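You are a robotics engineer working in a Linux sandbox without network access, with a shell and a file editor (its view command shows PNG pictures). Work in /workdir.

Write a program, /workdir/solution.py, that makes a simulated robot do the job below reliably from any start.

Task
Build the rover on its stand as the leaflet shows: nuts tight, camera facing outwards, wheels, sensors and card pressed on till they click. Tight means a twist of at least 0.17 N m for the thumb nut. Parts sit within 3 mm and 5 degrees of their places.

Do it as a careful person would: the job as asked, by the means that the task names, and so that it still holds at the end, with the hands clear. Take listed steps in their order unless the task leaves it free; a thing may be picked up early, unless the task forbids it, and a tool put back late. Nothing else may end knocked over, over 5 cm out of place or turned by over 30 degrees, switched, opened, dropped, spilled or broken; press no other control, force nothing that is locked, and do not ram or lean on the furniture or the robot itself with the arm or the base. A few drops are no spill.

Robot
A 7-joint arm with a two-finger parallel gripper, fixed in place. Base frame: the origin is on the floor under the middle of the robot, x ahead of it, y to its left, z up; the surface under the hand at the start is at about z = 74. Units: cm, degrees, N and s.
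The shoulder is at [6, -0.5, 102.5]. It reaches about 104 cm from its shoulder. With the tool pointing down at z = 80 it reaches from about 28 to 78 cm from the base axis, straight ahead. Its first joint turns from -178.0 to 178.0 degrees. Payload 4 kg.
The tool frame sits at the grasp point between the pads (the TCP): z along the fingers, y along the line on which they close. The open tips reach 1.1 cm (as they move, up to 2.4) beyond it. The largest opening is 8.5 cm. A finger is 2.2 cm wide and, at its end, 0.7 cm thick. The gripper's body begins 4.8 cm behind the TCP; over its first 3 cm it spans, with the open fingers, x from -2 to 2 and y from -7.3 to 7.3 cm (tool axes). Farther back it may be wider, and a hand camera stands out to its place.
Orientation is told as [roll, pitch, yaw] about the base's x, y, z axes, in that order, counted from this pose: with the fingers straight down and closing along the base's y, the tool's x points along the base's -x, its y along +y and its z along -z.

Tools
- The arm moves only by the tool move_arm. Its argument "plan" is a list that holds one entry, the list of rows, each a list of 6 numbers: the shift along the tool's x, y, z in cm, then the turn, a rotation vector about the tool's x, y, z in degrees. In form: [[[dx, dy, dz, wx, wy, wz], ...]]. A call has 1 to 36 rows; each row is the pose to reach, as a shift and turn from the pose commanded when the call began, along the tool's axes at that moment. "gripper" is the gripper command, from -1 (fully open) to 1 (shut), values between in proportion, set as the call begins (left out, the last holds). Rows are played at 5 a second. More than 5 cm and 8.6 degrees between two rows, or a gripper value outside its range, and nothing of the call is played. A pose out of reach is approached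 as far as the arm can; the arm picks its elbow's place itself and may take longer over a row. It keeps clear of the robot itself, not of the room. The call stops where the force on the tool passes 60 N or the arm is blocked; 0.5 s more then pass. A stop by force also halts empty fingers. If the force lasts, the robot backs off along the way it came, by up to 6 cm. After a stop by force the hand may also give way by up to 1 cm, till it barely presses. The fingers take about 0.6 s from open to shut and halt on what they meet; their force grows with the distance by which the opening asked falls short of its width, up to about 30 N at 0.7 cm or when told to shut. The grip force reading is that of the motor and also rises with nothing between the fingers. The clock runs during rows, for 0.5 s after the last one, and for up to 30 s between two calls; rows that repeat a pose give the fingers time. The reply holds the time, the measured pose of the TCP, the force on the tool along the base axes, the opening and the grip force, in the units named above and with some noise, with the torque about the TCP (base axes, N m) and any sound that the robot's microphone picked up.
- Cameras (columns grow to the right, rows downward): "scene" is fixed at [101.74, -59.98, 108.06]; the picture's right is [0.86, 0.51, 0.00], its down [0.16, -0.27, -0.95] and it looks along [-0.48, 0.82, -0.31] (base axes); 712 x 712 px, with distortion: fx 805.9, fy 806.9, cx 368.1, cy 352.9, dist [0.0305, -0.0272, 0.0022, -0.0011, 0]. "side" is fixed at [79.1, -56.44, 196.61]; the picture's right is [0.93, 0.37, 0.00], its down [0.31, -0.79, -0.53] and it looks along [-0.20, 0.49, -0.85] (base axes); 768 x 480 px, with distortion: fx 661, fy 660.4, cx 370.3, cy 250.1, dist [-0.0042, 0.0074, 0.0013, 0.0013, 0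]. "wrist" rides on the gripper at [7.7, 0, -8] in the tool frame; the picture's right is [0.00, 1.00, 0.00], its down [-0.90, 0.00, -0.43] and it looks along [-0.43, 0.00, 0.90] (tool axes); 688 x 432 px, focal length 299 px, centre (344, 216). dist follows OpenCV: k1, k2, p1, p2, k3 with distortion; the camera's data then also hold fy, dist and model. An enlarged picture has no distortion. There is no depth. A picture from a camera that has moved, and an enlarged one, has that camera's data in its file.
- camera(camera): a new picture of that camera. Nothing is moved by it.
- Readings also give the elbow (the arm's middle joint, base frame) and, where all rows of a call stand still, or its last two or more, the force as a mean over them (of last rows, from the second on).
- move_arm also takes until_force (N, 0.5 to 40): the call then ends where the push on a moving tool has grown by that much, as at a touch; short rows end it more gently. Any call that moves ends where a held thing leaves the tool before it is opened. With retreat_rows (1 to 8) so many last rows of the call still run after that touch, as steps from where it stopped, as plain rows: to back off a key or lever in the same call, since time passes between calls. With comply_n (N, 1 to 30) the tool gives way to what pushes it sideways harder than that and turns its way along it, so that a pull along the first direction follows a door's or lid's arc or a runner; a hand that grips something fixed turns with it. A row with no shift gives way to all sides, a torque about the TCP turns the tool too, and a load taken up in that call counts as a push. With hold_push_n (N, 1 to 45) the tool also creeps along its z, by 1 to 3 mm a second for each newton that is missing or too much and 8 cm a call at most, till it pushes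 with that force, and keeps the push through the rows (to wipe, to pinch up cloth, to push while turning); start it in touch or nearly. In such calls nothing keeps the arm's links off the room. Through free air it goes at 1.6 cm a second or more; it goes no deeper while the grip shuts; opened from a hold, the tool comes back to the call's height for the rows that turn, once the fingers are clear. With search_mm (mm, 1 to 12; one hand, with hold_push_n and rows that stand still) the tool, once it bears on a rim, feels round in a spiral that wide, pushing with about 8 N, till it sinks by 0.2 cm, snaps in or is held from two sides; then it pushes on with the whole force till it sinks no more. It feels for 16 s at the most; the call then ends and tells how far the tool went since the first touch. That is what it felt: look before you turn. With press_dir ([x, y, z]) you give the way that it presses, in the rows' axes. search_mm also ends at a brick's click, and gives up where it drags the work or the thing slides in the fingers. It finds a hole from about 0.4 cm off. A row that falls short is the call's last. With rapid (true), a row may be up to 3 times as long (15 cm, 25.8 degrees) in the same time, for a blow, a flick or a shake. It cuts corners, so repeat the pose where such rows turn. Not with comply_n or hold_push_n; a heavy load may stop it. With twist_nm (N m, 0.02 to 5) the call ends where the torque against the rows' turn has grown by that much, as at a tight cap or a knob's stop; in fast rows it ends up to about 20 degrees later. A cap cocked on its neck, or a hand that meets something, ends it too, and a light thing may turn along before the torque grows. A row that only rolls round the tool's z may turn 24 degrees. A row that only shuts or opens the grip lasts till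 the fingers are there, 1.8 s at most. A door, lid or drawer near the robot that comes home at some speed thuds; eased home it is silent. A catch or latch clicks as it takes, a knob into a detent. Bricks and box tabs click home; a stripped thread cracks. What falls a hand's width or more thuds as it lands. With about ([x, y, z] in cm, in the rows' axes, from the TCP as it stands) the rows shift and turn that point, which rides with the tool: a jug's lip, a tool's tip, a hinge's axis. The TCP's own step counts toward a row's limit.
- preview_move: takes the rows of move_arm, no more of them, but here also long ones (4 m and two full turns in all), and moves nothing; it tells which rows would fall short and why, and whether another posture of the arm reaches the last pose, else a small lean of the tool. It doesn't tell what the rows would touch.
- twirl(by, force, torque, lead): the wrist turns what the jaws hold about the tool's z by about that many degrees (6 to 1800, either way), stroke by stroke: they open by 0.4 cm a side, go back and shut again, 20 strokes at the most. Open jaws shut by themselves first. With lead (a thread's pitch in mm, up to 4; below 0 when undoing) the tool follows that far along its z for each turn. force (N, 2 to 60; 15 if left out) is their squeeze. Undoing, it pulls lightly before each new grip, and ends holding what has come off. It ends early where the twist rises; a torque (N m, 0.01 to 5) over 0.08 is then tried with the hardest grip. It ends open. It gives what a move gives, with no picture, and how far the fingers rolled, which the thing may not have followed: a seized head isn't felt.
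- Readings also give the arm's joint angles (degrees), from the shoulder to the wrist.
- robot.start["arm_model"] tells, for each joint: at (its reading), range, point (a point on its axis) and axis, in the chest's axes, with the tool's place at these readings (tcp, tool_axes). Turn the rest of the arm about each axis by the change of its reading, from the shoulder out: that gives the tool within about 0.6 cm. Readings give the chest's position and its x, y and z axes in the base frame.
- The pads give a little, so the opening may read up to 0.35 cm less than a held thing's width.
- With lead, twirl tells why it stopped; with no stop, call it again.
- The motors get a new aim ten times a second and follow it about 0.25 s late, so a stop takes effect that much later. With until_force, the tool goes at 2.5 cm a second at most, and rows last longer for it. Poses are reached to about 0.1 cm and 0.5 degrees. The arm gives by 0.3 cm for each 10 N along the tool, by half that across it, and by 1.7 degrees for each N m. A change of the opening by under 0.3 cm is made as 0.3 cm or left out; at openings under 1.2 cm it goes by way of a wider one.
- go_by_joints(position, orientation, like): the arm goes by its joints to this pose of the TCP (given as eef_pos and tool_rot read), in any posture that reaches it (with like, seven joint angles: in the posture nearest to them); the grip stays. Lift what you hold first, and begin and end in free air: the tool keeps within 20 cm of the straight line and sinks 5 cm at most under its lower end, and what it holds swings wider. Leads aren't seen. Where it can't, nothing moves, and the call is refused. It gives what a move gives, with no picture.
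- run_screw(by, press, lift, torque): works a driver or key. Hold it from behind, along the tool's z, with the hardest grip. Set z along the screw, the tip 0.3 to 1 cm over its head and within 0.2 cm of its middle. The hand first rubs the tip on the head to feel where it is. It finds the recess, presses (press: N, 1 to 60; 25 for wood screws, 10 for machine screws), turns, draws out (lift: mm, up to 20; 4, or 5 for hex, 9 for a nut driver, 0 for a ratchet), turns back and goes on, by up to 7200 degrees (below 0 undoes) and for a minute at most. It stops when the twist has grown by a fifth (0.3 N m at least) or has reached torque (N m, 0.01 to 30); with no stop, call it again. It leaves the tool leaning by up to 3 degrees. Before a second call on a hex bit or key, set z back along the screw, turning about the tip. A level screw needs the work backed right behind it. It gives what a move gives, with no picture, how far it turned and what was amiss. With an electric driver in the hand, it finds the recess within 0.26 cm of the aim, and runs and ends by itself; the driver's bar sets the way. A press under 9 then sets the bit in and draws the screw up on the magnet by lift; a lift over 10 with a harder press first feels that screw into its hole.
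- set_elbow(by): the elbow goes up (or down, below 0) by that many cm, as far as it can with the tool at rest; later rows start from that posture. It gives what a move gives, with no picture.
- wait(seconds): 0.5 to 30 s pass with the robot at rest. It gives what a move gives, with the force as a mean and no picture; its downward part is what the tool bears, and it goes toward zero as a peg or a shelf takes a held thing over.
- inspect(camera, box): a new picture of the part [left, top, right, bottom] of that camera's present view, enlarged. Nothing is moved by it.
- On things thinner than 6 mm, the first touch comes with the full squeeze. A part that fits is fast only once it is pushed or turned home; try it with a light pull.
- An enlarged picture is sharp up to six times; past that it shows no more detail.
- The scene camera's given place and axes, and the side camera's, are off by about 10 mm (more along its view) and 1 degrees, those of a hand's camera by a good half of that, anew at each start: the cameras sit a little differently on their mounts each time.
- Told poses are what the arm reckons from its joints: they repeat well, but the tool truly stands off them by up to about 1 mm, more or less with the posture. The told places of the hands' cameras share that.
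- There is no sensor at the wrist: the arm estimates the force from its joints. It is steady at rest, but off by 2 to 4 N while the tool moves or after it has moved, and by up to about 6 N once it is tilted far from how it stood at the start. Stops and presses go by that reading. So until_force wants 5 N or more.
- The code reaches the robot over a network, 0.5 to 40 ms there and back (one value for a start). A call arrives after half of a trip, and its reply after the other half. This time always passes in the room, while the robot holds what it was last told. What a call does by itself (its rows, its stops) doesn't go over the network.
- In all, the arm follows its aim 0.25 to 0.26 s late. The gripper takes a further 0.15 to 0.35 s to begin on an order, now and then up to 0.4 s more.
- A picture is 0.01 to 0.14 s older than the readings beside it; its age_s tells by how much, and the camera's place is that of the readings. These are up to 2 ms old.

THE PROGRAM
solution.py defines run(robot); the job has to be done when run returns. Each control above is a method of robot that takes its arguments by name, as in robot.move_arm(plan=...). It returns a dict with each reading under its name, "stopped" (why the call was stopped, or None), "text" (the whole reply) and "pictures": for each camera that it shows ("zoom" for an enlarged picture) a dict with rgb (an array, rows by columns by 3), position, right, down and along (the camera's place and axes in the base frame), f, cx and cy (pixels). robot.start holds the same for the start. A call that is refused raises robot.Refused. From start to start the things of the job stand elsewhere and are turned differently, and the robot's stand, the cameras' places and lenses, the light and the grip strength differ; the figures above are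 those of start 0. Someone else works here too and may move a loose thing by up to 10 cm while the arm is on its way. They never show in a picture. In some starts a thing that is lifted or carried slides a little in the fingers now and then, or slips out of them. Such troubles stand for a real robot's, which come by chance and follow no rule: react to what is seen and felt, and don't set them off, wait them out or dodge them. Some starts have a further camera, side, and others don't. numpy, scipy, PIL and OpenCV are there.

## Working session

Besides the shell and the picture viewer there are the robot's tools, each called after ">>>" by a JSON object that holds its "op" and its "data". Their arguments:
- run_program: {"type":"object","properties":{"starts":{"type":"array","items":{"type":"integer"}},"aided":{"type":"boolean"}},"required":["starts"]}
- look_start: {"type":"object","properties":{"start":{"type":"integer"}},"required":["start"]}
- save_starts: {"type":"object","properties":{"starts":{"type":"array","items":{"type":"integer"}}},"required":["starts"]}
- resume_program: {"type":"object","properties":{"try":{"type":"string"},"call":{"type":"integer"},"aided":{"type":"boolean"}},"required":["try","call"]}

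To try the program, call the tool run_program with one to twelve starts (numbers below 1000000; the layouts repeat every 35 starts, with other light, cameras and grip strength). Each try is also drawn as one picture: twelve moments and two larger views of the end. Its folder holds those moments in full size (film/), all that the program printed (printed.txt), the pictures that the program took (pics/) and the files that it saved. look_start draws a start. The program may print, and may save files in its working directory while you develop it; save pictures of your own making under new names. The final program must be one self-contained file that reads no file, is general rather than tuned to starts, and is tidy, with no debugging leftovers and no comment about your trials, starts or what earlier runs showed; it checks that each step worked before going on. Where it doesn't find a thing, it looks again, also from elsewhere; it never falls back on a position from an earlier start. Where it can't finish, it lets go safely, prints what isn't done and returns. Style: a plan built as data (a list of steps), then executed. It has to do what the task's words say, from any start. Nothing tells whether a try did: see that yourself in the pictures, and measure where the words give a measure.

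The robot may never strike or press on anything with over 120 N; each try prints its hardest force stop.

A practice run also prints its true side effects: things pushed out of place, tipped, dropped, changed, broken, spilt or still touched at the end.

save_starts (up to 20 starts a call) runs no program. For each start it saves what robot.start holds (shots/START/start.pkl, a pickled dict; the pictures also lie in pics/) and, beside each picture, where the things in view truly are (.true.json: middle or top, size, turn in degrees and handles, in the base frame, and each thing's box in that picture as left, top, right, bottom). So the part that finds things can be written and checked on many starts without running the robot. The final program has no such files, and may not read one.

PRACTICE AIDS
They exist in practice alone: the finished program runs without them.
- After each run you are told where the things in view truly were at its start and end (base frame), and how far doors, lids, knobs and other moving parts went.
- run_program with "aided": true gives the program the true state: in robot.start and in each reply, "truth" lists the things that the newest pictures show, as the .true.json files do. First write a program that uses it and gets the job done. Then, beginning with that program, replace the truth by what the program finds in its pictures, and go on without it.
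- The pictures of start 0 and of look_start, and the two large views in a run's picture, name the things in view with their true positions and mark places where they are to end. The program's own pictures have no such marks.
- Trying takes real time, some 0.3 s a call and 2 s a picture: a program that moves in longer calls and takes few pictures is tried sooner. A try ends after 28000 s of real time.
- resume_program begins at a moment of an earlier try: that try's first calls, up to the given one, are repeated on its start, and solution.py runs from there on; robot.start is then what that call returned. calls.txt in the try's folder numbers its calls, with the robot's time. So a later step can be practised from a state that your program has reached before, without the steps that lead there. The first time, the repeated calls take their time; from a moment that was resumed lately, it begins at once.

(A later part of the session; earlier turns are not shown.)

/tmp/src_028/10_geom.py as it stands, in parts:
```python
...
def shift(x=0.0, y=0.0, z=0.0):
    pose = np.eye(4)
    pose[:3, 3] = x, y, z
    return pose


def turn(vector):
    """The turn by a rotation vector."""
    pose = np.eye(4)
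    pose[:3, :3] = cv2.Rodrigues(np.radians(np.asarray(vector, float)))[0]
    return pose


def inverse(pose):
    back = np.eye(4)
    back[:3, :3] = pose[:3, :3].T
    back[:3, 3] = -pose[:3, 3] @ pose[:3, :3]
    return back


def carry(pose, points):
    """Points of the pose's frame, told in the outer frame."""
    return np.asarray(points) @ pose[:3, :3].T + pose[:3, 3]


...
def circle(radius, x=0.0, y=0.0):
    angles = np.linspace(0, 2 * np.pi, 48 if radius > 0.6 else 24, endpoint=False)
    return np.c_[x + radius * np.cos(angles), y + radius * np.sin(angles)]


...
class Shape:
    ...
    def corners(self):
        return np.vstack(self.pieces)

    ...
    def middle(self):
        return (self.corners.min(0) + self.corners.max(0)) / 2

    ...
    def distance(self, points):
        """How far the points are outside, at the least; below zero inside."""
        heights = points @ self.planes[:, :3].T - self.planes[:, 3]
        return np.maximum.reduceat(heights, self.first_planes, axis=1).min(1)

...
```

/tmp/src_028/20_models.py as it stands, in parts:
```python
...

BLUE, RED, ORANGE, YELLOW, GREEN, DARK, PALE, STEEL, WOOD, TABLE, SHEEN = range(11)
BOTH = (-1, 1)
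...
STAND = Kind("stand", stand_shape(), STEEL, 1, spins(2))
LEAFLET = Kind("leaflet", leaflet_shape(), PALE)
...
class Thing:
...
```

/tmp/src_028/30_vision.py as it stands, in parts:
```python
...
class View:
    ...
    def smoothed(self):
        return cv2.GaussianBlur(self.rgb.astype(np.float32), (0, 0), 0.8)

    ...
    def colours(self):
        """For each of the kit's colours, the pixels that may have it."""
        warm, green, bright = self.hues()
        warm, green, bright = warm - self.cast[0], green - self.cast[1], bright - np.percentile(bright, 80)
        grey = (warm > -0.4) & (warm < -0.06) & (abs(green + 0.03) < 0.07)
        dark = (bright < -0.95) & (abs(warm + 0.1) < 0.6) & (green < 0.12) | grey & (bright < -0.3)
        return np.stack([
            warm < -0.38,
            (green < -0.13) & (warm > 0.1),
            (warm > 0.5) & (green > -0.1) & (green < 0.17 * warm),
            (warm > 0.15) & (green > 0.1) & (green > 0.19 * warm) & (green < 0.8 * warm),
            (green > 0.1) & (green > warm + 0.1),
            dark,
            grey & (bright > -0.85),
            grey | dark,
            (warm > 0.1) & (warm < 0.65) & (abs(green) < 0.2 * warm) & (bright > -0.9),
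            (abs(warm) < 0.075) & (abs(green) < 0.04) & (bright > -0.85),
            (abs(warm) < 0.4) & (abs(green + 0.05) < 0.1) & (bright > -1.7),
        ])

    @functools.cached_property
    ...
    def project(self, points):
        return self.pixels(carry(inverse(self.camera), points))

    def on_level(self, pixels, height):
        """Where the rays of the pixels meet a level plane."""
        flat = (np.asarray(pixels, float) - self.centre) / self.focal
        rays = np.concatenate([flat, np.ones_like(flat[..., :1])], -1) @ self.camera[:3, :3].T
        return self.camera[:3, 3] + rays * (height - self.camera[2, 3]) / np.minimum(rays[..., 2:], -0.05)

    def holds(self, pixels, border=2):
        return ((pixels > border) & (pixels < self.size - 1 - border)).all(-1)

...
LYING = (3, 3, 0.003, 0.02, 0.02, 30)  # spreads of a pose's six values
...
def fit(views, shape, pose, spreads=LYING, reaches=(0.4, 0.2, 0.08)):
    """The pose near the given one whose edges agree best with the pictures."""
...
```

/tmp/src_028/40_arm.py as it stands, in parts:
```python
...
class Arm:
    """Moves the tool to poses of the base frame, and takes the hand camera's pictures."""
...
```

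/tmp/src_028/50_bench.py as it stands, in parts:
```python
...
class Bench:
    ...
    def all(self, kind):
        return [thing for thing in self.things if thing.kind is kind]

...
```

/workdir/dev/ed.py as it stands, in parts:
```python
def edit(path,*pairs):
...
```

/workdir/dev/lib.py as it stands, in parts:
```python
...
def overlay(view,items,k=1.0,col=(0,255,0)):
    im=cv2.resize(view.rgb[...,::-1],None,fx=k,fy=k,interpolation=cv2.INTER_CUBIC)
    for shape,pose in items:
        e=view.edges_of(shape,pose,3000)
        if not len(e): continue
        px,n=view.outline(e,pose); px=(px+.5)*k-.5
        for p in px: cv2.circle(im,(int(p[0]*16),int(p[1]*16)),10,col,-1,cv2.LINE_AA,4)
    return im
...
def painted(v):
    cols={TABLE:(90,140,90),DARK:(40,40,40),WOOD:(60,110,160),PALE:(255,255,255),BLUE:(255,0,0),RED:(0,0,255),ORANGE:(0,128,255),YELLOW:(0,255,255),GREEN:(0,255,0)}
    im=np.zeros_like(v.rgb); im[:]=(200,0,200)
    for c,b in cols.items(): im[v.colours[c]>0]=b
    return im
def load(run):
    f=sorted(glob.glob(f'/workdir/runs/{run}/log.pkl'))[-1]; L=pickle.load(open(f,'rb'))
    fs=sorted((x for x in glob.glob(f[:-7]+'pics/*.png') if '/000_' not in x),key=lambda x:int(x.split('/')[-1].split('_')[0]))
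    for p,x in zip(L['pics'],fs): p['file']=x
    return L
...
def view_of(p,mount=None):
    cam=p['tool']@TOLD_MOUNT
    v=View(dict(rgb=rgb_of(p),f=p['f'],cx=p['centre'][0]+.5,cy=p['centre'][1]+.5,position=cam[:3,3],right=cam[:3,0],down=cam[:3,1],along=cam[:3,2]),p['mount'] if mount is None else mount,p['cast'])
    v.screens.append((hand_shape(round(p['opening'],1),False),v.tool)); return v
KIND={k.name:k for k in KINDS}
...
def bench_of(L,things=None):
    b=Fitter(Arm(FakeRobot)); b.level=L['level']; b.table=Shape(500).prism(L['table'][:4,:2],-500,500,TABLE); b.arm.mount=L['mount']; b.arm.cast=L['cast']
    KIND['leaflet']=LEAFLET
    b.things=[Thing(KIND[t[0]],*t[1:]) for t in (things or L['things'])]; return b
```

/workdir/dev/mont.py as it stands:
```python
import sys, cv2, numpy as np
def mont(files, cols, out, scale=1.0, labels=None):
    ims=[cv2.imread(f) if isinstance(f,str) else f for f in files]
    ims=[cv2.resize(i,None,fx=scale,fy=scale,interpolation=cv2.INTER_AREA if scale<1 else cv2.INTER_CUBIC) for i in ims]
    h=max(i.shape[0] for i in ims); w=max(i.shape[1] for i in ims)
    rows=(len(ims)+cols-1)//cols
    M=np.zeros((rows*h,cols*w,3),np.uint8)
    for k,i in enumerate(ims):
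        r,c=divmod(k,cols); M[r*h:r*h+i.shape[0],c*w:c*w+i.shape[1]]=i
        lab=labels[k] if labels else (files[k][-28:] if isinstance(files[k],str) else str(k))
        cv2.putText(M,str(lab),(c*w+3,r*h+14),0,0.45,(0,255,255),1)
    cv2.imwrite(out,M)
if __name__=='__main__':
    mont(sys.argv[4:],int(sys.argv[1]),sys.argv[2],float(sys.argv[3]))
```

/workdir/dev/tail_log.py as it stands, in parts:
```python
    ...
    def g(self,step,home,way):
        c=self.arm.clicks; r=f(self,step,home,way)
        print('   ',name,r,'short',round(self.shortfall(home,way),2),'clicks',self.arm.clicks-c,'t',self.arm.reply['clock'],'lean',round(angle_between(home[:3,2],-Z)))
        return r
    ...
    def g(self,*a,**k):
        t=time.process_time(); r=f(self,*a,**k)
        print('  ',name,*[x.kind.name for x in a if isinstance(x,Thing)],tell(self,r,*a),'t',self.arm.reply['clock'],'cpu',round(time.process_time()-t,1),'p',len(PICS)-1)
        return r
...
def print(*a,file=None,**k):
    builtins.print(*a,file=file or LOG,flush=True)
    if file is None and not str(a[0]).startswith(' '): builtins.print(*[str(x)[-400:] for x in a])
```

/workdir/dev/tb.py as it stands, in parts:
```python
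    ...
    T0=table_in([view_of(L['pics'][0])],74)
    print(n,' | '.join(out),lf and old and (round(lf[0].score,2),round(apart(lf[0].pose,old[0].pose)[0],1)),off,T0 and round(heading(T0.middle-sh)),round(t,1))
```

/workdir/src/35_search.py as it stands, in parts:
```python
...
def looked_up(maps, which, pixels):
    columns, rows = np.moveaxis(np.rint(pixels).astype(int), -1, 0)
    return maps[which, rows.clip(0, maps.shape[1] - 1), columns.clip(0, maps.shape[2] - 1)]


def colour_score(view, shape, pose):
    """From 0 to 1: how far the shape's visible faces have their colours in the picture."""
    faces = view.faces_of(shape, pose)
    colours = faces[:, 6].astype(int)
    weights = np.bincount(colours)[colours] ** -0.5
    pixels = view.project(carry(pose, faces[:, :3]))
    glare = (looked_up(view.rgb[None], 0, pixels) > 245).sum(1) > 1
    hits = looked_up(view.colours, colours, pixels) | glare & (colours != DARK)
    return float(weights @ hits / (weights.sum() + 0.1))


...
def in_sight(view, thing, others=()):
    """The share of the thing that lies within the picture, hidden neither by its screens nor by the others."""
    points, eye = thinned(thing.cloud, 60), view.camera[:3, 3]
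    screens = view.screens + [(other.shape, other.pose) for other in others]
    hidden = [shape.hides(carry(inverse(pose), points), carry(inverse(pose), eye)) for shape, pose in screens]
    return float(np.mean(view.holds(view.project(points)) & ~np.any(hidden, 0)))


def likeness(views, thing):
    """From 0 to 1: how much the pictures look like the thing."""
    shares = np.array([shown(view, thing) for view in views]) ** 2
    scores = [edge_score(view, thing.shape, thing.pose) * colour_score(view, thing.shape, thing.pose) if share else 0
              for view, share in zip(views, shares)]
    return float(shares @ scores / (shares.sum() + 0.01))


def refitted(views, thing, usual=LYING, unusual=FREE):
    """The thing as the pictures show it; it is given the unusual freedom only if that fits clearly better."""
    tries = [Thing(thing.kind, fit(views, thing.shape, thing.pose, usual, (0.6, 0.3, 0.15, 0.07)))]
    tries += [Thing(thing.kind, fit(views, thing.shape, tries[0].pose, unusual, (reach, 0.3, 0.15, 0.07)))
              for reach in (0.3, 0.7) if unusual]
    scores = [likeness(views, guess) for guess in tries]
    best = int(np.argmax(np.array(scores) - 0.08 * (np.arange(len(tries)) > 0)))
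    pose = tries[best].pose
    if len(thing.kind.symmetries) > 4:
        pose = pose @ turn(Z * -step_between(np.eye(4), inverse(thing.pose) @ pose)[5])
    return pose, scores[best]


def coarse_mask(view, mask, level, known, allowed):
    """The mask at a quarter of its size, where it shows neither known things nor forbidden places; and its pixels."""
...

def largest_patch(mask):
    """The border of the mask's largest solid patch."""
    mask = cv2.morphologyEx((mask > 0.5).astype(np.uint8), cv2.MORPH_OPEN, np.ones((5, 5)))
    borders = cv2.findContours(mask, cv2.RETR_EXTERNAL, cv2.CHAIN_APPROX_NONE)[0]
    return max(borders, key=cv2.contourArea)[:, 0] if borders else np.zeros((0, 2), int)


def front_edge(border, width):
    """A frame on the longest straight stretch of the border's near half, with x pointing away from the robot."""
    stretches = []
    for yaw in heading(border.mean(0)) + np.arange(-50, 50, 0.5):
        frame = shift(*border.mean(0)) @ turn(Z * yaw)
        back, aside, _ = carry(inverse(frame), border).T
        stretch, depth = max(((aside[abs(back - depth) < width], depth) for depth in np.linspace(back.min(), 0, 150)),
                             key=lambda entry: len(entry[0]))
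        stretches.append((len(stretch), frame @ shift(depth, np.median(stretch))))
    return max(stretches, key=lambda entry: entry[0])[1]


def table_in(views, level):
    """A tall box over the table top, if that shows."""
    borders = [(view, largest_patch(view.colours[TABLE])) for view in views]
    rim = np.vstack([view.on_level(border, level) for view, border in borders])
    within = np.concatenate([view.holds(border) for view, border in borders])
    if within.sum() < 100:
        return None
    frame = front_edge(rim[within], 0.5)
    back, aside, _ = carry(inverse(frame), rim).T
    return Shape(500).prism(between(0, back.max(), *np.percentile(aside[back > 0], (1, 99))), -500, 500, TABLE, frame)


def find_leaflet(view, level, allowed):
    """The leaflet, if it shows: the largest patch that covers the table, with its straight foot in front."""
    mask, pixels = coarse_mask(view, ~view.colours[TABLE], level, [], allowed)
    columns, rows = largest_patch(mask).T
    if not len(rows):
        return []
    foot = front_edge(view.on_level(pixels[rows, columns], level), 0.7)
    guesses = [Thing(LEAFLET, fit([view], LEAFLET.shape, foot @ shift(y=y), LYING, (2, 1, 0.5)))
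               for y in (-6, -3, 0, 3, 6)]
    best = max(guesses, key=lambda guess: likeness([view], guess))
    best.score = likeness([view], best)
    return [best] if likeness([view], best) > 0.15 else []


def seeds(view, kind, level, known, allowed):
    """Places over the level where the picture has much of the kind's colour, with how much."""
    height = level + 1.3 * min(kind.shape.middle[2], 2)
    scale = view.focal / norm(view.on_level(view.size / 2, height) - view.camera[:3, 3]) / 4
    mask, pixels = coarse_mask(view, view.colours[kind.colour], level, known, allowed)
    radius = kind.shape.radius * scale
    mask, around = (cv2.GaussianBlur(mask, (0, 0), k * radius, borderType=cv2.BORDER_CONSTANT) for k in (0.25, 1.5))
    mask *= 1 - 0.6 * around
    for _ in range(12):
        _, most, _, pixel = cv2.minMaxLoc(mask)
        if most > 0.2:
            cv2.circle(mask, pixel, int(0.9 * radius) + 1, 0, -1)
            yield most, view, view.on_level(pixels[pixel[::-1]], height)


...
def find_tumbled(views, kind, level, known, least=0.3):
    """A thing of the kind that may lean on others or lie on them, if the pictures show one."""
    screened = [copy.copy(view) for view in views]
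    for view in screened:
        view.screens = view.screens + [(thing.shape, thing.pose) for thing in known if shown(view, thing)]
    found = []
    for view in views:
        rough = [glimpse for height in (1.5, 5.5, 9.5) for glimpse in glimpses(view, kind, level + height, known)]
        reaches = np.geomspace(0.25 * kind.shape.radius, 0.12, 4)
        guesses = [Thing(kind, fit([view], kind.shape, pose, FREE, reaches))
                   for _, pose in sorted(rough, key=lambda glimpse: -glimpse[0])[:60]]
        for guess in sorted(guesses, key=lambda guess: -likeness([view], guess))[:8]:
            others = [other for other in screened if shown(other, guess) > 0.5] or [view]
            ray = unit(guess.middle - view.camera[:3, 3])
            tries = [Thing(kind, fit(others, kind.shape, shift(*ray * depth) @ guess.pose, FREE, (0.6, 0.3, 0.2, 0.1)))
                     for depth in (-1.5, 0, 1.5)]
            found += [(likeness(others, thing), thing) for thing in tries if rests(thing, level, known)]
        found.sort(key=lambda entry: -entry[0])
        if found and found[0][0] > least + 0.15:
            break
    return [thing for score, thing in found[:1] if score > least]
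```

```bash
cd /workdir/dev && cp -r ../src /tmp/src_028b && cat > e1.py <<'E'
from ed import edit
edit('/workdir/src/30_vision.py',
("""        grey = (warm > -0.4) & (warm < -0.06) & (abs(green + 0.03) < 0.07)
""","""        washed = 0.08 * (self.rgb[..., 0] > 251)  # the warmth that may be lost where the red is overexposed
        grey = (warm > -0.4) & (warm < -0.06 - washed) & (abs(green + 0.03) < 0.07)
"""),
("(abs(warm) < 0.075) & (abs(green) < 0.04) & (bright > -0.85),","(warm > -0.075 - washed) & (warm < 0.075) & (abs(green) < 0.04) & (bright > -0.85),"))
edit('/workdir/src/35_search.py',
(("def largest_patch(mask):","def front_edge("),'''def patches(mask):
    """The borders of the mask's solid patches, the largest first."""
    mask = cv2.morphologyEx((mask > 0.5).astype(np.uint8), cv2.MORPH_OPEN, np.ones((5, 5)))
    borders = cv2.findContours(mask, cv2.RETR_EXTERNAL, cv2.CHAIN_APPROX_NONE)[0]
    return [border[:, 0] for border in sorted(borders, key=cv2.contourArea, reverse=True)]


'''),
(("    borders = [(view, largest_patch(","    frame = front_edge(rim"),'''    borders = [(view, border) for view in views for border in patches(view.colours[TABLE])[:1]]
    if sum(view.holds(border).sum() for view, border in borders) < 100:
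        return None
    rim = np.vstack([view.on_level(border, level) for view, border in borders])
    within = np.concatenate([view.holds(border) for view, border in borders])
'''),
(('    """The leaflet, if it shows',"def seeds("),'''    """The leaflet, if it shows: a large patch that covers the table, with its straight foot in front."""
    mask, pixels = coarse_mask(view, ~view.colours[TABLE], level, [], allowed)
    feet = [front_edge(view.on_level(pixels[border[:, 1], border[:, 0]], level), 0.7) for border in patches(mask)[:3]]
    guesses = [Thing(LEAFLET, fit([view], LEAFLET.shape, foot @ shift(y=y), LYING, (2, 1, 0.5)))
               for foot in feet for y in (-6, -3, 0, 3, 6)]
    guesses.sort(key=lambda guess: -likeness([view], guess))
    return [guess for guess in guesses[:1] if likeness([view], guess) > 0.15]


'''))
E
cat ed.py; python e1.py; sed -n '/^def patches/,/^def seeds/p' ../src/35_search.py; sed -i 's/round(lf\[0\].score,2)/round(likeness(vs[-1:],lf[0]),2)/; s/lf and old and (\(.*\),round(apart(lf\[0\].pose,old\[0\].pose)\[0\],1))/lf and (\1,old and round(apart(lf[0].pose,old[0].pose)[0],1))/' tb.py; OMP_NUM_THREADS=1 python tb.py
```

```text
def edit(path,*pairs):
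    s=open(path).read()
    for old,new in pairs:
        if isinstance(old,tuple):
            a=s.index(old[0]); b=s.index(old[1],a) if old[1] else len(s); s=s[:a]+new+s[b:]
        else:
            assert s.count(old)==1,(path,old,s.count(old)); s=s.replace(old,new)
    open(path,'w').write(s)
def patches(mask):
    """The borders of the mask's solid patches, the largest first."""
    mask = cv2.morphologyEx((mask > 0.5).astype(np.uint8), cv2.MORPH_OPEN, np.ones((5, 5)))
    borders = cv2.findContours(mask, cv2.RETR_EXTERNAL, cv2.CHAIN_APPROX_NONE)[0]
    return [border[:, 0] for border in sorted(borders, key=cv2.contourArea, reverse=True)]


def front_edge(border, width):
    """A frame on the longest straight stretch of the border's near half, with x pointing away from the robot."""
    stretches = []
    for yaw in heading(border.mean(0)) + np.arange(-50, 50, 0.5):
        frame = shift(*border.mean(0)) @ turn(Z * yaw)
        back, aside, _ = carry(inverse(frame), border).T
        stretch, depth = max(((aside[abs(back - depth) < width], depth) for depth in np.linspace(back.min(), 0, 150)),
                             key=lambda entry: len(entry[0]))
        stretches.append((len(stretch), frame @ shift(depth, np.median(stretch))))
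    return max(stretches, key=lambda entry: entry[0])[1]


def table_in(views, level):
    """A tall box over the table top, if that shows."""
    borders = [(view, border) for view in views for border in patches(view.colours[TABLE])[:1]]
    if sum(view.holds(border).sum() for view, border in borders) < 100:
        return None
    rim = np.vstack([view.on_level(border, level) for view, border in borders])
    within = np.concatenate([view.holds(border) for view, border in borders])
    frame = front_edge(rim[within], 0.5)
    back, aside, _ = carry(inverse(frame), rim).T
    return Shape(500).prism(between(0, back.max(), *np.percentile(aside[back > 0], (1, 99))), -500, 500, TABLE, frame)


def find_leaflet(view, level, allowed):
    """The leaflet, if it shows: a large patch that covers the table, with its straight foot in front."""
    mask, pixels = coarse_mask(view, ~view.colours[TABLE], level, [], allowed)
    feet = [front_edge(view.on_level(pixels[border[:, 1], border[:, 0]], level), 0.7) for border in patches(mask)[:3]]
    guesses = [Thing(LEAFLET, fit([view], LEAFLET.shape, foot @ shift(y=y), LYING, (2, 1, 0.5)))
               for foot in feet for y in (-6, -3, 0, 3, 6)]
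    guesses.sort(key=lambda guess: -likeness([view], guess))
    return [guess for guess in guesses[:1] if likeness([view], guess) > 0.15]


def seeds(view, kind, level, known, allowed):
136 44.9 x 34.9..106 y -70..56 | 44.9 x 34.5..103 y -70..53 (0.53, 0.0) [] 35 0.2
135 45.2 x 24.1..93 y -61..59 | 45.0 x 24.7..94 y -61..59 (0.51, 0.0) [] 27 0.3
133 44.7 x 28.8..98 y -75..48 | 44.3 x 29.7..99 y -75..48 (0.49, 0.0) [] 16 0.3
132 44.6 x 30.0..99 y -66..47 | 44.6 x 29.8..99 y -65..49 (0.52, 0.0) [] 21 0.3
131 44.6 x 25.2..93 y -50..74 | 45.1 x 24.7..94 y -50..75 (0.58, 0.0) [] 42 0.3
130 45.6 x 23.8..95 y -74..49 | 45.5 x 24.4..94 y -71..48 (0.56, 0.0) [] 27 0.3
128 44.8 x 31.1..99 y -65..52 | 45.5 x 29.6..99 y -66..52 (0.31, 10.3) [] 16 0.3
127 45.5 x 29.1..100 y -47..81 | 45.8 x 29.5..99 y -46..79 (0.54, 0.0) [] 41 0.3
126 45.4 x 23.8..93 y -75..46 | 45.1 x 24.3..93 y -75..45 (0.5, 0.0) [] 14 0.2
125 45.6 x 24.0..93 y -72..47 | 45.3 x 24.4..93 y -71..49 [] [] 16 0.3
124 45.2 x 35.4..106 y -66..54 | 44.9 x 34.7..103 y -65..53 (0.34, 4.0) [] 19 0.2
123 45.4 x 30.3..98 y -75..46 | 45.3 x 29.2..99 y -75..47 (0.39, []) [] 15 0.2
121 45.5 x 24.6..95 y -71..55 | 45.3 x 24.5..94 y -71..54 (0.53, 0.0) [] 41 0.2
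120 44.4 x 39.7..109 y -69..45 | 45.1 x 39.5..109 y -71..44 (0.51, 0.0) [] 26 0.2
119 44.7 x 30.7..98 y -65..52 | 44.7 x 29.6..98 y -65..54 (0.5, 0.0) [] 32 0.2
118 45.5 x 24.9..93 y -75..49 | 45.6 x 24.4..93 y -76..49 (0.55, 0.0) [] 22 0.3
116 45.1 x 29.8..98 y -71..53 | 45.3 x 29.6..99 y -70..54 (0.5, 0.0) [] 27 0.3
115 45.6 x 34.6..102 y -74..46 | 45.7 x 34.0..104 y -76..46 [] [] 14 0.2
114 44.9 x 34.0..103 y -70..56 | 44.8 x 34.6..103 y -70..55 (0.55, 0.0) [] 25 0.2
113 44.7 x 24.3..91 y -65..55 | 45.4 x 24.5..93 y -66..58 (0.47, 0.0) [] 23 0.3
112 45.5 x 39.0..107 y -60..66 | 44.9 x 39.2..107 y -60..65 (0.53, 0.0) [] 49 0.2
1004 45.0 x 33.8..105 y -60..59 | 44.7 x 34.4..103 y -60..56 (0.43, 0.0) ['clamp', 'spacer'] 24 0.3
99 45.7 x 34.8..104 y -64..60 | 46.0 x 34.3..103 y -67..58 (0.55, 0.0) [] 30 0.2
87 45.3 x 23.1..93 y -61..62 | 44.4 x 24.5..93 y -60..61 (0.47, 0.0) [] 52 0.2
75 45.0 x 23.8..92 y -69..52 | 45.5 x 24.0..93 y -71..52 (0.41, 0.7) [] 23 0.3
70 45.7 x 24.9..92 y -75..48 | 45.0 x 24.7..94 y -75..50 (0.56, 0.0) [] 46 0.3
47 45.6 x 29.5..99 y -76..45 | 45.2 x 29.7..99 y -76..44 (0.5, 0.0) [] 25 0.2
40 45.4 x 24.8..94 y -62..55 | 45.4 x 24.4..93 y -61..55 (0.5, 0.7) ['camera', 'spacer'] 51 0.2
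37 44.6 x 34.8..104 y -75..51 | 45.0 x 34.4..103 y -75..50 (0.51, 0.8) [] 40 0.2
36 44.6 x 30.8..100 y -71..50 | 45.0 x 29.7..98 y -70..49 (0.54, 1.4) [] 18 0.2
```

```bash
cd /workdir/dev && cat > l3.py <<'E'
from lib import *
KIND['leaflet']=LEAFLET
for f in sorted(glob.glob('/workdir/runs/0[12]*/log.pkl')):
    run=f.split('/')[-2]
    if run=='028_start132': continue
    L=load(run); F=L.get('fits',[]); seen=set()
    for i,f in enumerate(F):
        if f['who']=='grasp' and len(f['pics'])>3 and tuple(f['pics']) not in seen and f['score']>0.25 and 'things' in f:
            seen.add(tuple(f['pics']))
            try: vs=[view_of(L['pics'][k]) for k in f['pics'][:-1]]
            except Exception as e: continue
            for v in vs: v.screens+=[(KIND[n].shape,p) for n,p in f['things'] if n in KIND]
            t=Thing(KIND[f['kind']],f['after']); print(run,i,f['kind'],round(f['score'],2),[round(in_sight(v,t),2) for v in vs],t.middle.round(1))
E
OMP_NUM_THREADS=1 python l3.py | cut -c1-130
```

```text
026_start120 48 camera 0.29 [1.0, 1.0, 1.0, 1.0] [59.3 32.5 75.2]
026_start120 278 spacer 0.74 [1.0, 1.0, 1.0, 1.0] [30.4 59.3 75.3]
```

```bash
cd /workdir/dev && cat > l1.py <<'E'
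from lib import *
ims=[]
for run in sys.argv[1:]:
    L=load(run); P=[p for p in L['pics'][1:6] if p['tool'][2,3]>116 and 'file' in p]
    vs=[view_of(p,L['mount']) for p in P]; b=bench_of(L); b.table=table_in(vs,b.level); b.things=b.all(STAND)
    v=vs[-1]; print(run,v.cast)
    gs=find_leaflet(v,b.level,b.on_table)
    ims+=[overlay(v,[(g.shape,g.pose) for g in gs]),painted(v)]
mont(ims,4,'/tmp/a.png',0.55)
E
python l1.py 028_start125 '*_start115' 028_start128 028_start124
```

```text
028_start125 (0.19435977935791016, 0.03258466720581055)
*_start115 (0.2245168685913086, 0.04868745803833008)
028_start128 (0.263913631439209, 0.04170703887939453)
028_start124 (0.18488311767578125, 0.042385101318359375)
```

View /tmp/a.png

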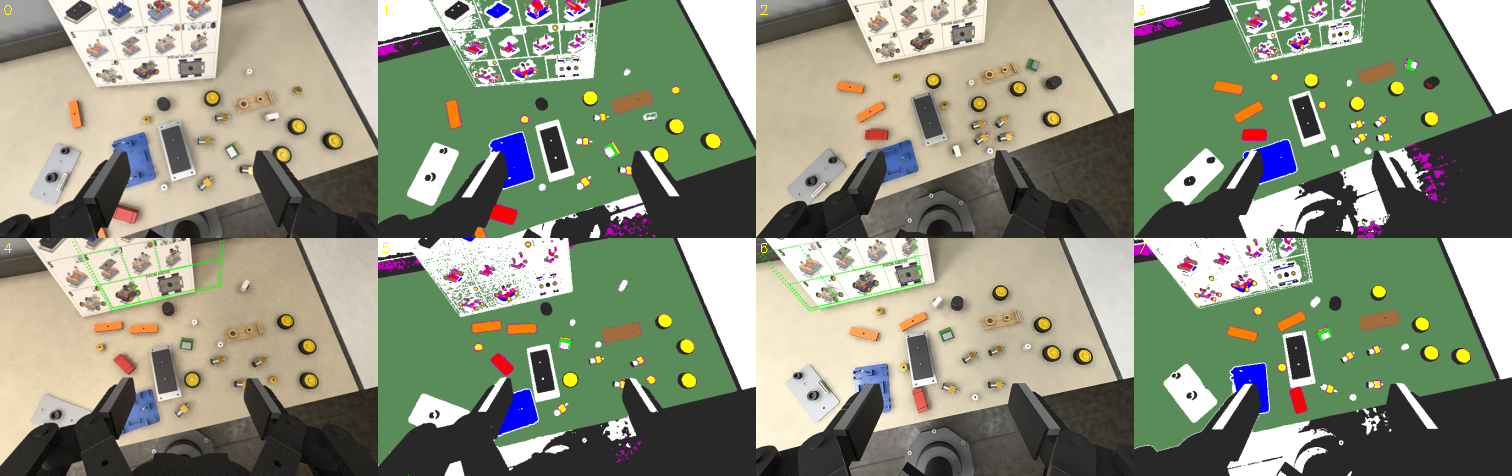

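```bash
cd /workdir/dev && cat > e1.py <<'E'
from ed import edit
edit('/workdir/src/30_vision.py',
("""        washed = 0.08 * (self.rgb[..., 0] > 251)  # the warmth that may be lost where the red is overexposed
        grey = (warm > -0.4) & (warm < -0.06 - washed) & (abs(green + 0.03) < 0.07)
""","""        washed = cv2.inRange(self.smoothed(), (249, 249, 190), (256, 256, 234)) > 0  # the table, overexposed
        grey = (warm > -0.4) & (warm < -0.06) & (abs(green + 0.03) < 0.07) & ~washed
"""),
("(warm > -0.075 - washed) & (warm < 0.075) & (abs(green) < 0.04) & (bright > -0.85),","(abs(warm) < 0.075) & (abs(green) < 0.04) & (bright > -0.85) | washed,"))
edit('/workdir/src/35_search.py',
('''def refitted(views''','''def evidence(views, thing):
    """The likeness, cut down where little of the thing is in sight."""
    return likeness(views, thing) * min(1, np.mean([in_sight(view, thing) for view in views]) / 0.55)


def refitted(views'''),
("found += [(likeness(others, thing), thing) for thing in tries","found += [(evidence(others, thing), thing) for thing in tries"))
E
python e1.py; OMP_NUM_THREADS=1 python tb.py | cut -d'|' -f2 | paste - - ; cat sv.py; python l1.py 028_start125 '*_start115' 028_start123 028_start124
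```

```text
 44.9 x 34.5..103 y -70..53 (0.53, 0.0) [] 35 0.2	 45.0 x 24.7..94 y -61..59 (0.51, 0.0) [] 27 0.2
 44.3 x 29.7..99 y -75..48 (0.49, 0.0) [] 16 0.2	 45.0 x 29.6..99 y -66..48 (0.16, 37.6) [] 21 0.3
 45.1 x 24.7..94 y -50..75 (0.58, 0.0) [] 42 0.3	 45.5 x 24.4..94 y -71..48 (0.56, 0.0) [] 27 0.3
 45.5 x 29.6..99 y -66..52 (0.5, 0.0) [] 16 0.3	 45.8 x 29.5..99 y -46..79 (0.54, 0.0) [] 41 0.3
 45.1 x 24.3..93 y -75..45 (0.5, 0.0) [] 14 0.2	 45.2 x 24.4..93 y -71..49 (0.5, 0.0) [] 16 0.3
 44.5 x 34.6..103 y -64..53 (0.53, 0.0) [] 19 0.3	 45.0 x 29.4..98 y -75..47 (0.39, []) [] 15 0.2
 45.3 x 24.5..94 y -71..54 (0.53, 0.0) [] 41 0.2	 45.4 x 39.3..109 y -71..43 (0.29, 7.7) ['wheel'] 26 0.2
 45.1 x 29.4..98 y -65..54 (0.5, 0.0) [] 32 0.2	 45.3 x 24.7..93 y -75..50 (0.55, 0.0) [] 22 0.3
 45.3 x 29.6..99 y -70..54 (0.5, 0.0) [] 27 0.2	 45.4 x 34.1..103 y -76..47 (0.56, 0.0) [] 14 0.2
 44.8 x 34.6..103 y -70..55 (0.55, 0.0) [] 25 0.2	 45.4 x 24.5..93 y -66..58 (0.47, 0.0) [] 23 0.3
 44.9 x 39.2..107 y -60..65 (0.53, 0.0) [] 49 0.2	 44.7 x 34.4..103 y -60..56 (0.43, 0.0) ['clamp', 'spacer'] 24 0.2
 46.0 x 34.3..103 y -67..58 (0.55, 0.0) [] 30 0.2	 44.4 x 24.5..93 y -60..61 (0.47, 0.0) [] 52 0.2
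 45.2 x 24.2..93 y -71..53 (0.5, 0.0) [] 23 0.2	 45.0 x 24.7..94 y -75..50 (0.56, 0.0) [] 46 0.3
 45.2 x 29.7..99 y -76..44 (0.5, 0.0) [] 25 0.2	 45.4 x 24.4..93 y -61..55 (0.5, 0.7) ['camera', 'spacer'] 51 0.2
 45.0 x 34.4..103 y -75..50 (0.51, 0.8) [] 40 0.2	 45.0 x 29.7..98 y -70..49 (0.54, 1.4) [] 18 0.2
"""survey regression on recorded pictures"""
from lib import *
for run in sys.argv[1:]:
    L=load(run); b=bench_of(L); P=L['pics']
    ov=[view_of(p,L['mount']) for p in P[:6] if p['tool'][2,3]>116]
    fan=[view_of(p) for p in P[6:20] if abs(p['tool'][2,3]-L['level']-35)<.5][:7]
    old=[(n,p) for n,p in L['fits'][0]['things']]+[(L['fits'][0]['kind'],L['fits'][0]['before'])]
    b.table=table_in(ov,b.level); b.things=b.all(STAND); b.things+=find_leaflet(ov[-1],b.level,b.on_table)
    sh=b.arm.shoulder; front=max(b.table.planes[:4],key=lambda p:p[:3]@sh-p[3])
    b.add_from(fan,KINDS,False,.3)
    new=[(t.kind.name,round(t.score,2)) for t in b.things if not any(n==t.kind.name and norm(Thing(t.kind,p).middle-t.middle)<1.5 for n,p in old)]
    print(run,round(heading(-front[:3]),1),round(front[:3]@sh-front[3],1),'missing',[k.name for k in KINDS+[LEAFLET] if len(b.all(k))<k.count],'new',new,' '.join(f'{t.kind.name[:3]}{t.score:.2f}' for t in b.things[1:] if t.score<.42 or t.kind is CAMERA),flush=True)
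028_start125 (0.19435977935791016, 0.03258466720581055)
*_start115 (0.2245168685913086, 0.04868745803833008)
028_start123 (0.24461030960083008, 0.0565791130065918)
028_start124 (0.18488311767578125, 0.042385101318359375)
```

View /tmp/a.png

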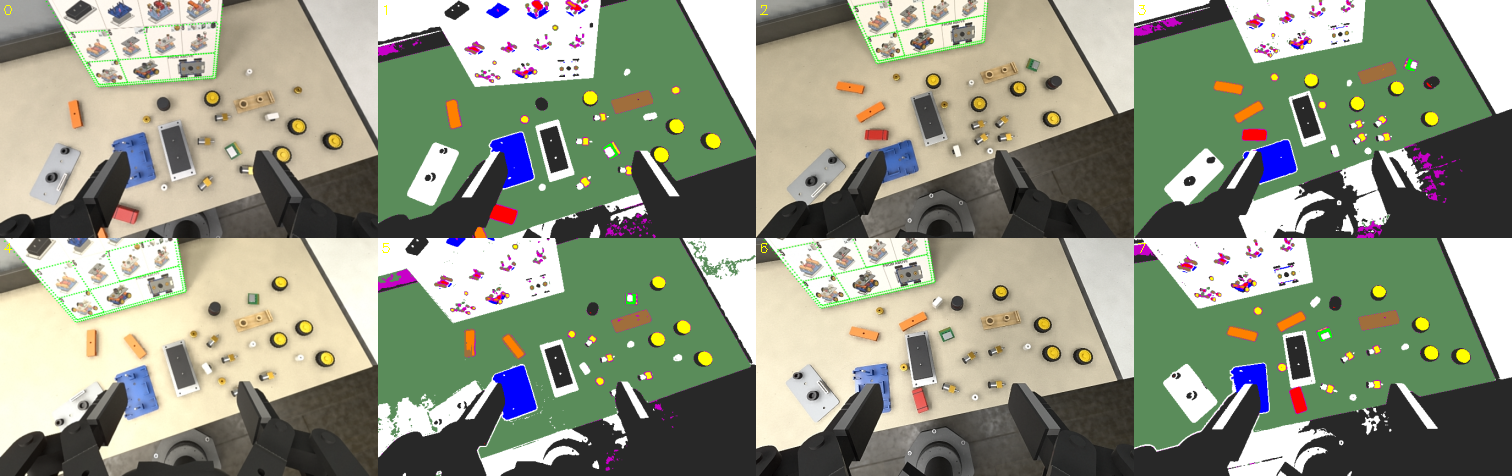

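```bash
cd /workdir/dev && cat > e1.py <<'E'
from ed import edit
edit('/workdir/src/20_models.py',("WOOD, TABLE, SHEEN = range(11)","WOOD, TABLE, SHEEN, GLARE = range(12)"))
edit('/workdir/src/30_vision.py',
("""        washed = cv2.inRange(self.smoothed(), (249, 249, 190), (256, 256, 234)) > 0  # the table, overexposed
        grey = (warm > -0.4) & (warm < -0.06) & (abs(green + 0.03) < 0.07) & ~washed
""","""        washed = cv2.inRange(self.smoothed(), (249, 249, 190), (256, 256, 234)) > 0  # the table, overexposed
        grey = (warm > -0.4) & (warm < -0.06) & (abs(green + 0.03) < 0.07)
"""),
("""(bright > -1.7),
""","""(bright > -1.7),
            (self.rgb > 245).sum(2) > 1,
"""))
edit('/workdir/src/35_search.py',
("""    glare = (looked_up(view.rgb[None], 0, pixels) > 245).sum(1) > 1
    hits = looked_up(view.colours, colours, pixels) | glare & (colours != DARK)
""","""    hits = looked_up(view.colours, colours, pixels) | looked_up(view.colours, GLARE, pixels) & (colours != DARK)
"""),
(("    mask, pixels = coarse_mask(view, ~view.colours[TABLE]","    guesses = [Thing(LEAFLET"),"""    feet = []
    for bare in (view.colours[TABLE], view.colours[TABLE] & ~view.colours[GLARE]):
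        mask, pixels = coarse_mask(view, ~bare, level, [], allowed)
        feet += [front_edge(view.on_level(pixels[rim[:, 1], rim[:, 0]], level), 0.7) for rim in patches(mask)[:3]]
"""))
E
python e1.py; sed -i 's/t.score/getattr(t,"score",1)/g' sv.py; sed -i "s/{getattr(t,\"score\",1):.2f}/{getattr(t,\"score\",1):.2f}/" sv.py; OMP_NUM_THREADS=1 python tb.py | cut -d'|' -f2 | paste - - ; OMP_NUM_THREADS=1 timeout 500 python sv.py 028_start123 028_start132 026_start120 028_start125
```

```text
 44.9 x 34.5..103 y -70..53 (0.53, 0.0) [] 35 0.2	 45.0 x 24.7..94 y -61..59 (0.51, 0.0) [] 27 0.3
 44.3 x 29.7..99 y -75..48 (0.49, 0.0) [] 16 0.2	 45.0 x 29.6..99 y -66..48 (0.52, 0.0) [] 21 0.2
 45.1 x 24.7..94 y -50..75 (0.58, 0.0) [] 42 0.3	 45.5 x 24.4..94 y -71..48 (0.56, 0.0) [] 27 0.2
 45.5 x 29.6..99 y -66..52 (0.5, 0.0) [] 16 0.2	 45.8 x 29.5..99 y -46..79 (0.54, 0.0) [] 41 0.3
 45.1 x 24.3..93 y -75..45 (0.5, 0.0) [] 14 0.2	 45.2 x 24.4..93 y -71..49 (0.5, 0.0) [] 16 0.3
 44.5 x 34.6..103 y -64..53 (0.53, 0.0) [] 19 0.2	 45.0 x 29.4..98 y -75..47 (0.39, []) [] 15 0.2
 45.3 x 24.5..94 y -71..54 (0.53, 0.0) [] 41 0.2	 45.4 x 39.3..109 y -71..43 (0.5, 0.0) ['wheel'] 26 0.2
 45.1 x 29.4..98 y -65..54 (0.5, 0.0) [] 32 0.2	 45.3 x 24.7..93 y -75..50 (0.55, 0.0) [] 22 0.3
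 45.3 x 29.6..99 y -70..54 (0.5, 0.0) [] 27 0.2	 45.4 x 34.1..103 y -76..47 (0.56, 0.0) [] 14 0.2
 44.8 x 34.6..103 y -70..55 (0.55, 0.0) [] 25 0.2	 45.4 x 24.5..93 y -66..58 (0.47, 0.0) [] 23 0.3
 44.9 x 39.2..107 y -60..65 (0.53, 0.0) [] 49 0.2	 44.7 x 34.4..103 y -60..56 (0.43, 0.0) ['clamp', 'spacer'] 24 0.3
 46.0 x 34.3..103 y -67..58 (0.55, 0.0) [] 30 0.2	 44.4 x 24.5..93 y -60..61 (0.47, 0.0) [] 52 0.2
 45.2 x 24.2..93 y -71..53 (0.5, 0.0) [] 23 0.2	 45.0 x 24.7..94 y -75..50 (0.56, 0.0) [] 46 0.3
 45.2 x 29.7..99 y -76..44 (0.5, 0.0) [] 25 0.2	 45.4 x 24.4..93 y -61..55 (0.5, 0.7) ['camera', 'spacer'] 51 0.2
 45.0 x 34.4..103 y -75..50 (0.51, 0.8) [] 40 0.2	 45.0 x 29.7..98 y -70..49 (0.54, 1.4) [] 18 0.2
028_start123 45.0 29.4 missing [] new [('leaflet', 1)] mot0.40 mot0.40 mot0.38 mot0.37 cam0.66
028_start132 45.0 29.6 missing ['motor'] new [] mot0.40 mot0.34 mot0.33 cam0.71
026_start120 45.4 39.3 missing [] new [] mot0.42 mot0.38 mot0.36 cam0.70
028_start125 45.2 24.4 missing [] new [] mot0.41 mot0.41 cam0.63
```

```bash
cd /workdir && python - <<'E'
import cv2,glob
im=cv2.imread('runs/028_start123/film.png'); print(im.shape)
print(cv2.imread(glob.glob('runs/028_start123/film/11*')[0]).shape)
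import sys; sys.path.insert(0,'dev')
from mont import mont
fs=[];lab=[]
for d in sorted(glob.glob('runs/028_*')):
    p=sorted((x for x in glob.glob(d+'/pics/*wrist.png')),key=lambda x:int(x.split('/')[-1].split('_')[0]))[-1]
    fs.append(cv2.imread(p)[20:330,170:520]);lab.append(d[-3:])
mont(fs,4,'/tmp/a.png',1.1,lab)
E
```

```text
(1000, 1280, 3)
(400, 640, 3)
```

View /tmp/a.png

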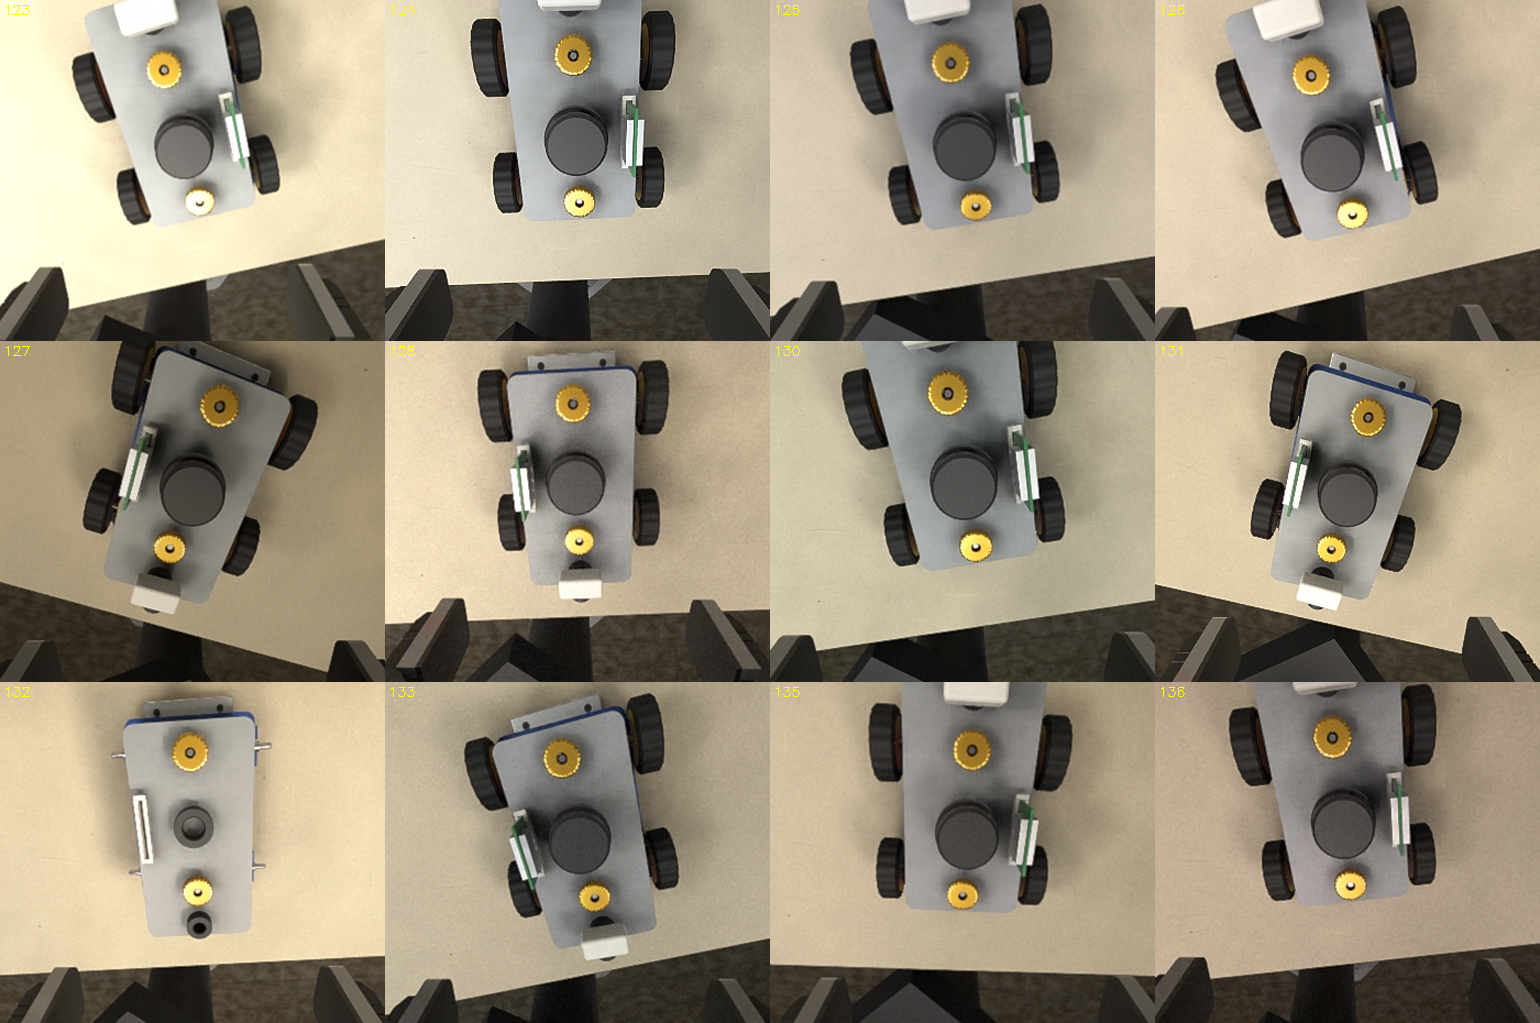

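```bash
cd /workdir/dev && head -3 ../runs/028_start132/log.txt | cut -c1-300; cat > l4.py <<'E'
from lib import *
seen=set(); sh=Arm(FakeRobot).shoulder; ims=[]
for f in sorted(glob.glob('/workdir/runs/02[1-9]*/log.pkl'))[::-1]:
    run=f.split('/')[-2]; n=run.split('start')[1]
    if n in seen: continue
    L=load(run); P=[p for p in L['pics'][1:6] if p['tool'][2,3]>116 and 'file' in p]
    if not P or len(L['things'])<20 or not L['fits'] or 'things' not in L['fits'][0]: continue
    seen.add(n); vs=[view_of(p,L['mount']) for p in P]; T=table_in(vs,L['level'])
    F=inverse(shift(*sh)@turn(Z*45)); c=carry(F,T.corners)
    th=[Thing(KIND[k],p) for k,p in L['fits'][0]['things'] if k in KIND and k!='leaflet']
    m=carry(F,np.array([t.middle for t in th]))
    print(n,len(vs),f'table y {c[:,1].min():.0f}..{c[:,1].max():.0f} parts {m[:,1].min():.0f}..{m[:,1].max():.0f} margin',round(-max(T.distance(t.middle[None]*(1,1,0))[0] for t in th),1),end=' | ')
    if n in('120','47'):
        im=vs[-1].rgb[...,::-1].copy(); q=T.corners[:4].copy(); q[:,2]=L['level']
        for a,b in zip(q,np.roll(q,1,0)):
            for p in vs[-1].project(np.linspace(a,b,100)): cv2.circle(im,(int(p[0]),int(p[1])),1,(0,0,255),-1)
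        ims.append(im)
mont(ims,2,'/tmp/a.png')
E
python l4.py
```

```text
 == None survey 0.0
  [ 0.42  -0.223 -0.184 -0.087 -0.503  0.398] 73.922 sta0.65 lea0.52 cha0.53 dec0.65 cla0.77 cla0.68 bat0.63 whe0.71 whe0.65 whe0.62 whe0.60 woo0.69 car0.62 mot0.40 mot0.34 mot0.33 lid0.47 thu0.67 thu0.59 cam0.71 spa0.70 spa0.70 mot0.51
 == None room 102.9
136 1 table y -70..53 parts -58..31 margin 4.6 | 135 2 table y -61..59 parts -49..45 margin 3.7 | 133 2 table y -76..48 parts -66..22 margin 4.3 | 132 2 table y -66..48 parts -49..32 margin 5.3 | 131 2 table y -50..75 parts -40..48 margin 2.2 | 130 2 table y -71..49 parts -57..34 margin 4.1 | 128 2 table y -66..53 parts -53..32 margin 6.5 | 127 2 table y -46..80 parts -29..54 margin 5.4 | 126 2 table y -75..45 parts -59..25 margin 5.6 | 125 2 table y -70..49 parts -57..31 margin 5.6 | 124 2 table y -65..53 parts -56..33 margin 4.0 | 123 2 table y -75..48 parts -60..22 margin 4.5 | 121 1 table y -71..55 parts -58..32 margin 4.0 | 120 1 table y -71..44 parts -51..27 margin 5.3 | 119 1 table y -65..54 parts -53..38 margin 5.2 | 118 2 table y -75..50 parts -66..24 margin 2.8 | 116 2 table y -70..55 parts -55..29 margin 4.1 | 115 2 table y -76..47 parts -59..27 margin 2.8 | 114 2 table y -70..55 parts -56..32 margin 2.4 | 113 2 table y -66..59 parts -42..35 margin 3.0 | 112 1 table y -60..65 parts -50..47 margin 4.0 | 1004 2 table y -61..56 parts -46..40 margin 3.3 | 99 2 table y -66..60 parts -56..41 margin 3.5 | 87 1 table y -61..60 parts -55..33 margin 3.7 | 75 2 table y -71..53 parts -54..27 margin 4.2 | 70 2 table y -75..50 parts -63..28 margin 3.1 | 47 1 table y -76..45 parts -65..25 margin 1.9 | 40 1 table y -61..55 parts -54..56 margin -0.9 | 37 1 table y -75..50 parts -58..32 margin 4.3 | 36 2 table y -70..49 parts -56..28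 margin 4.6 | 
```

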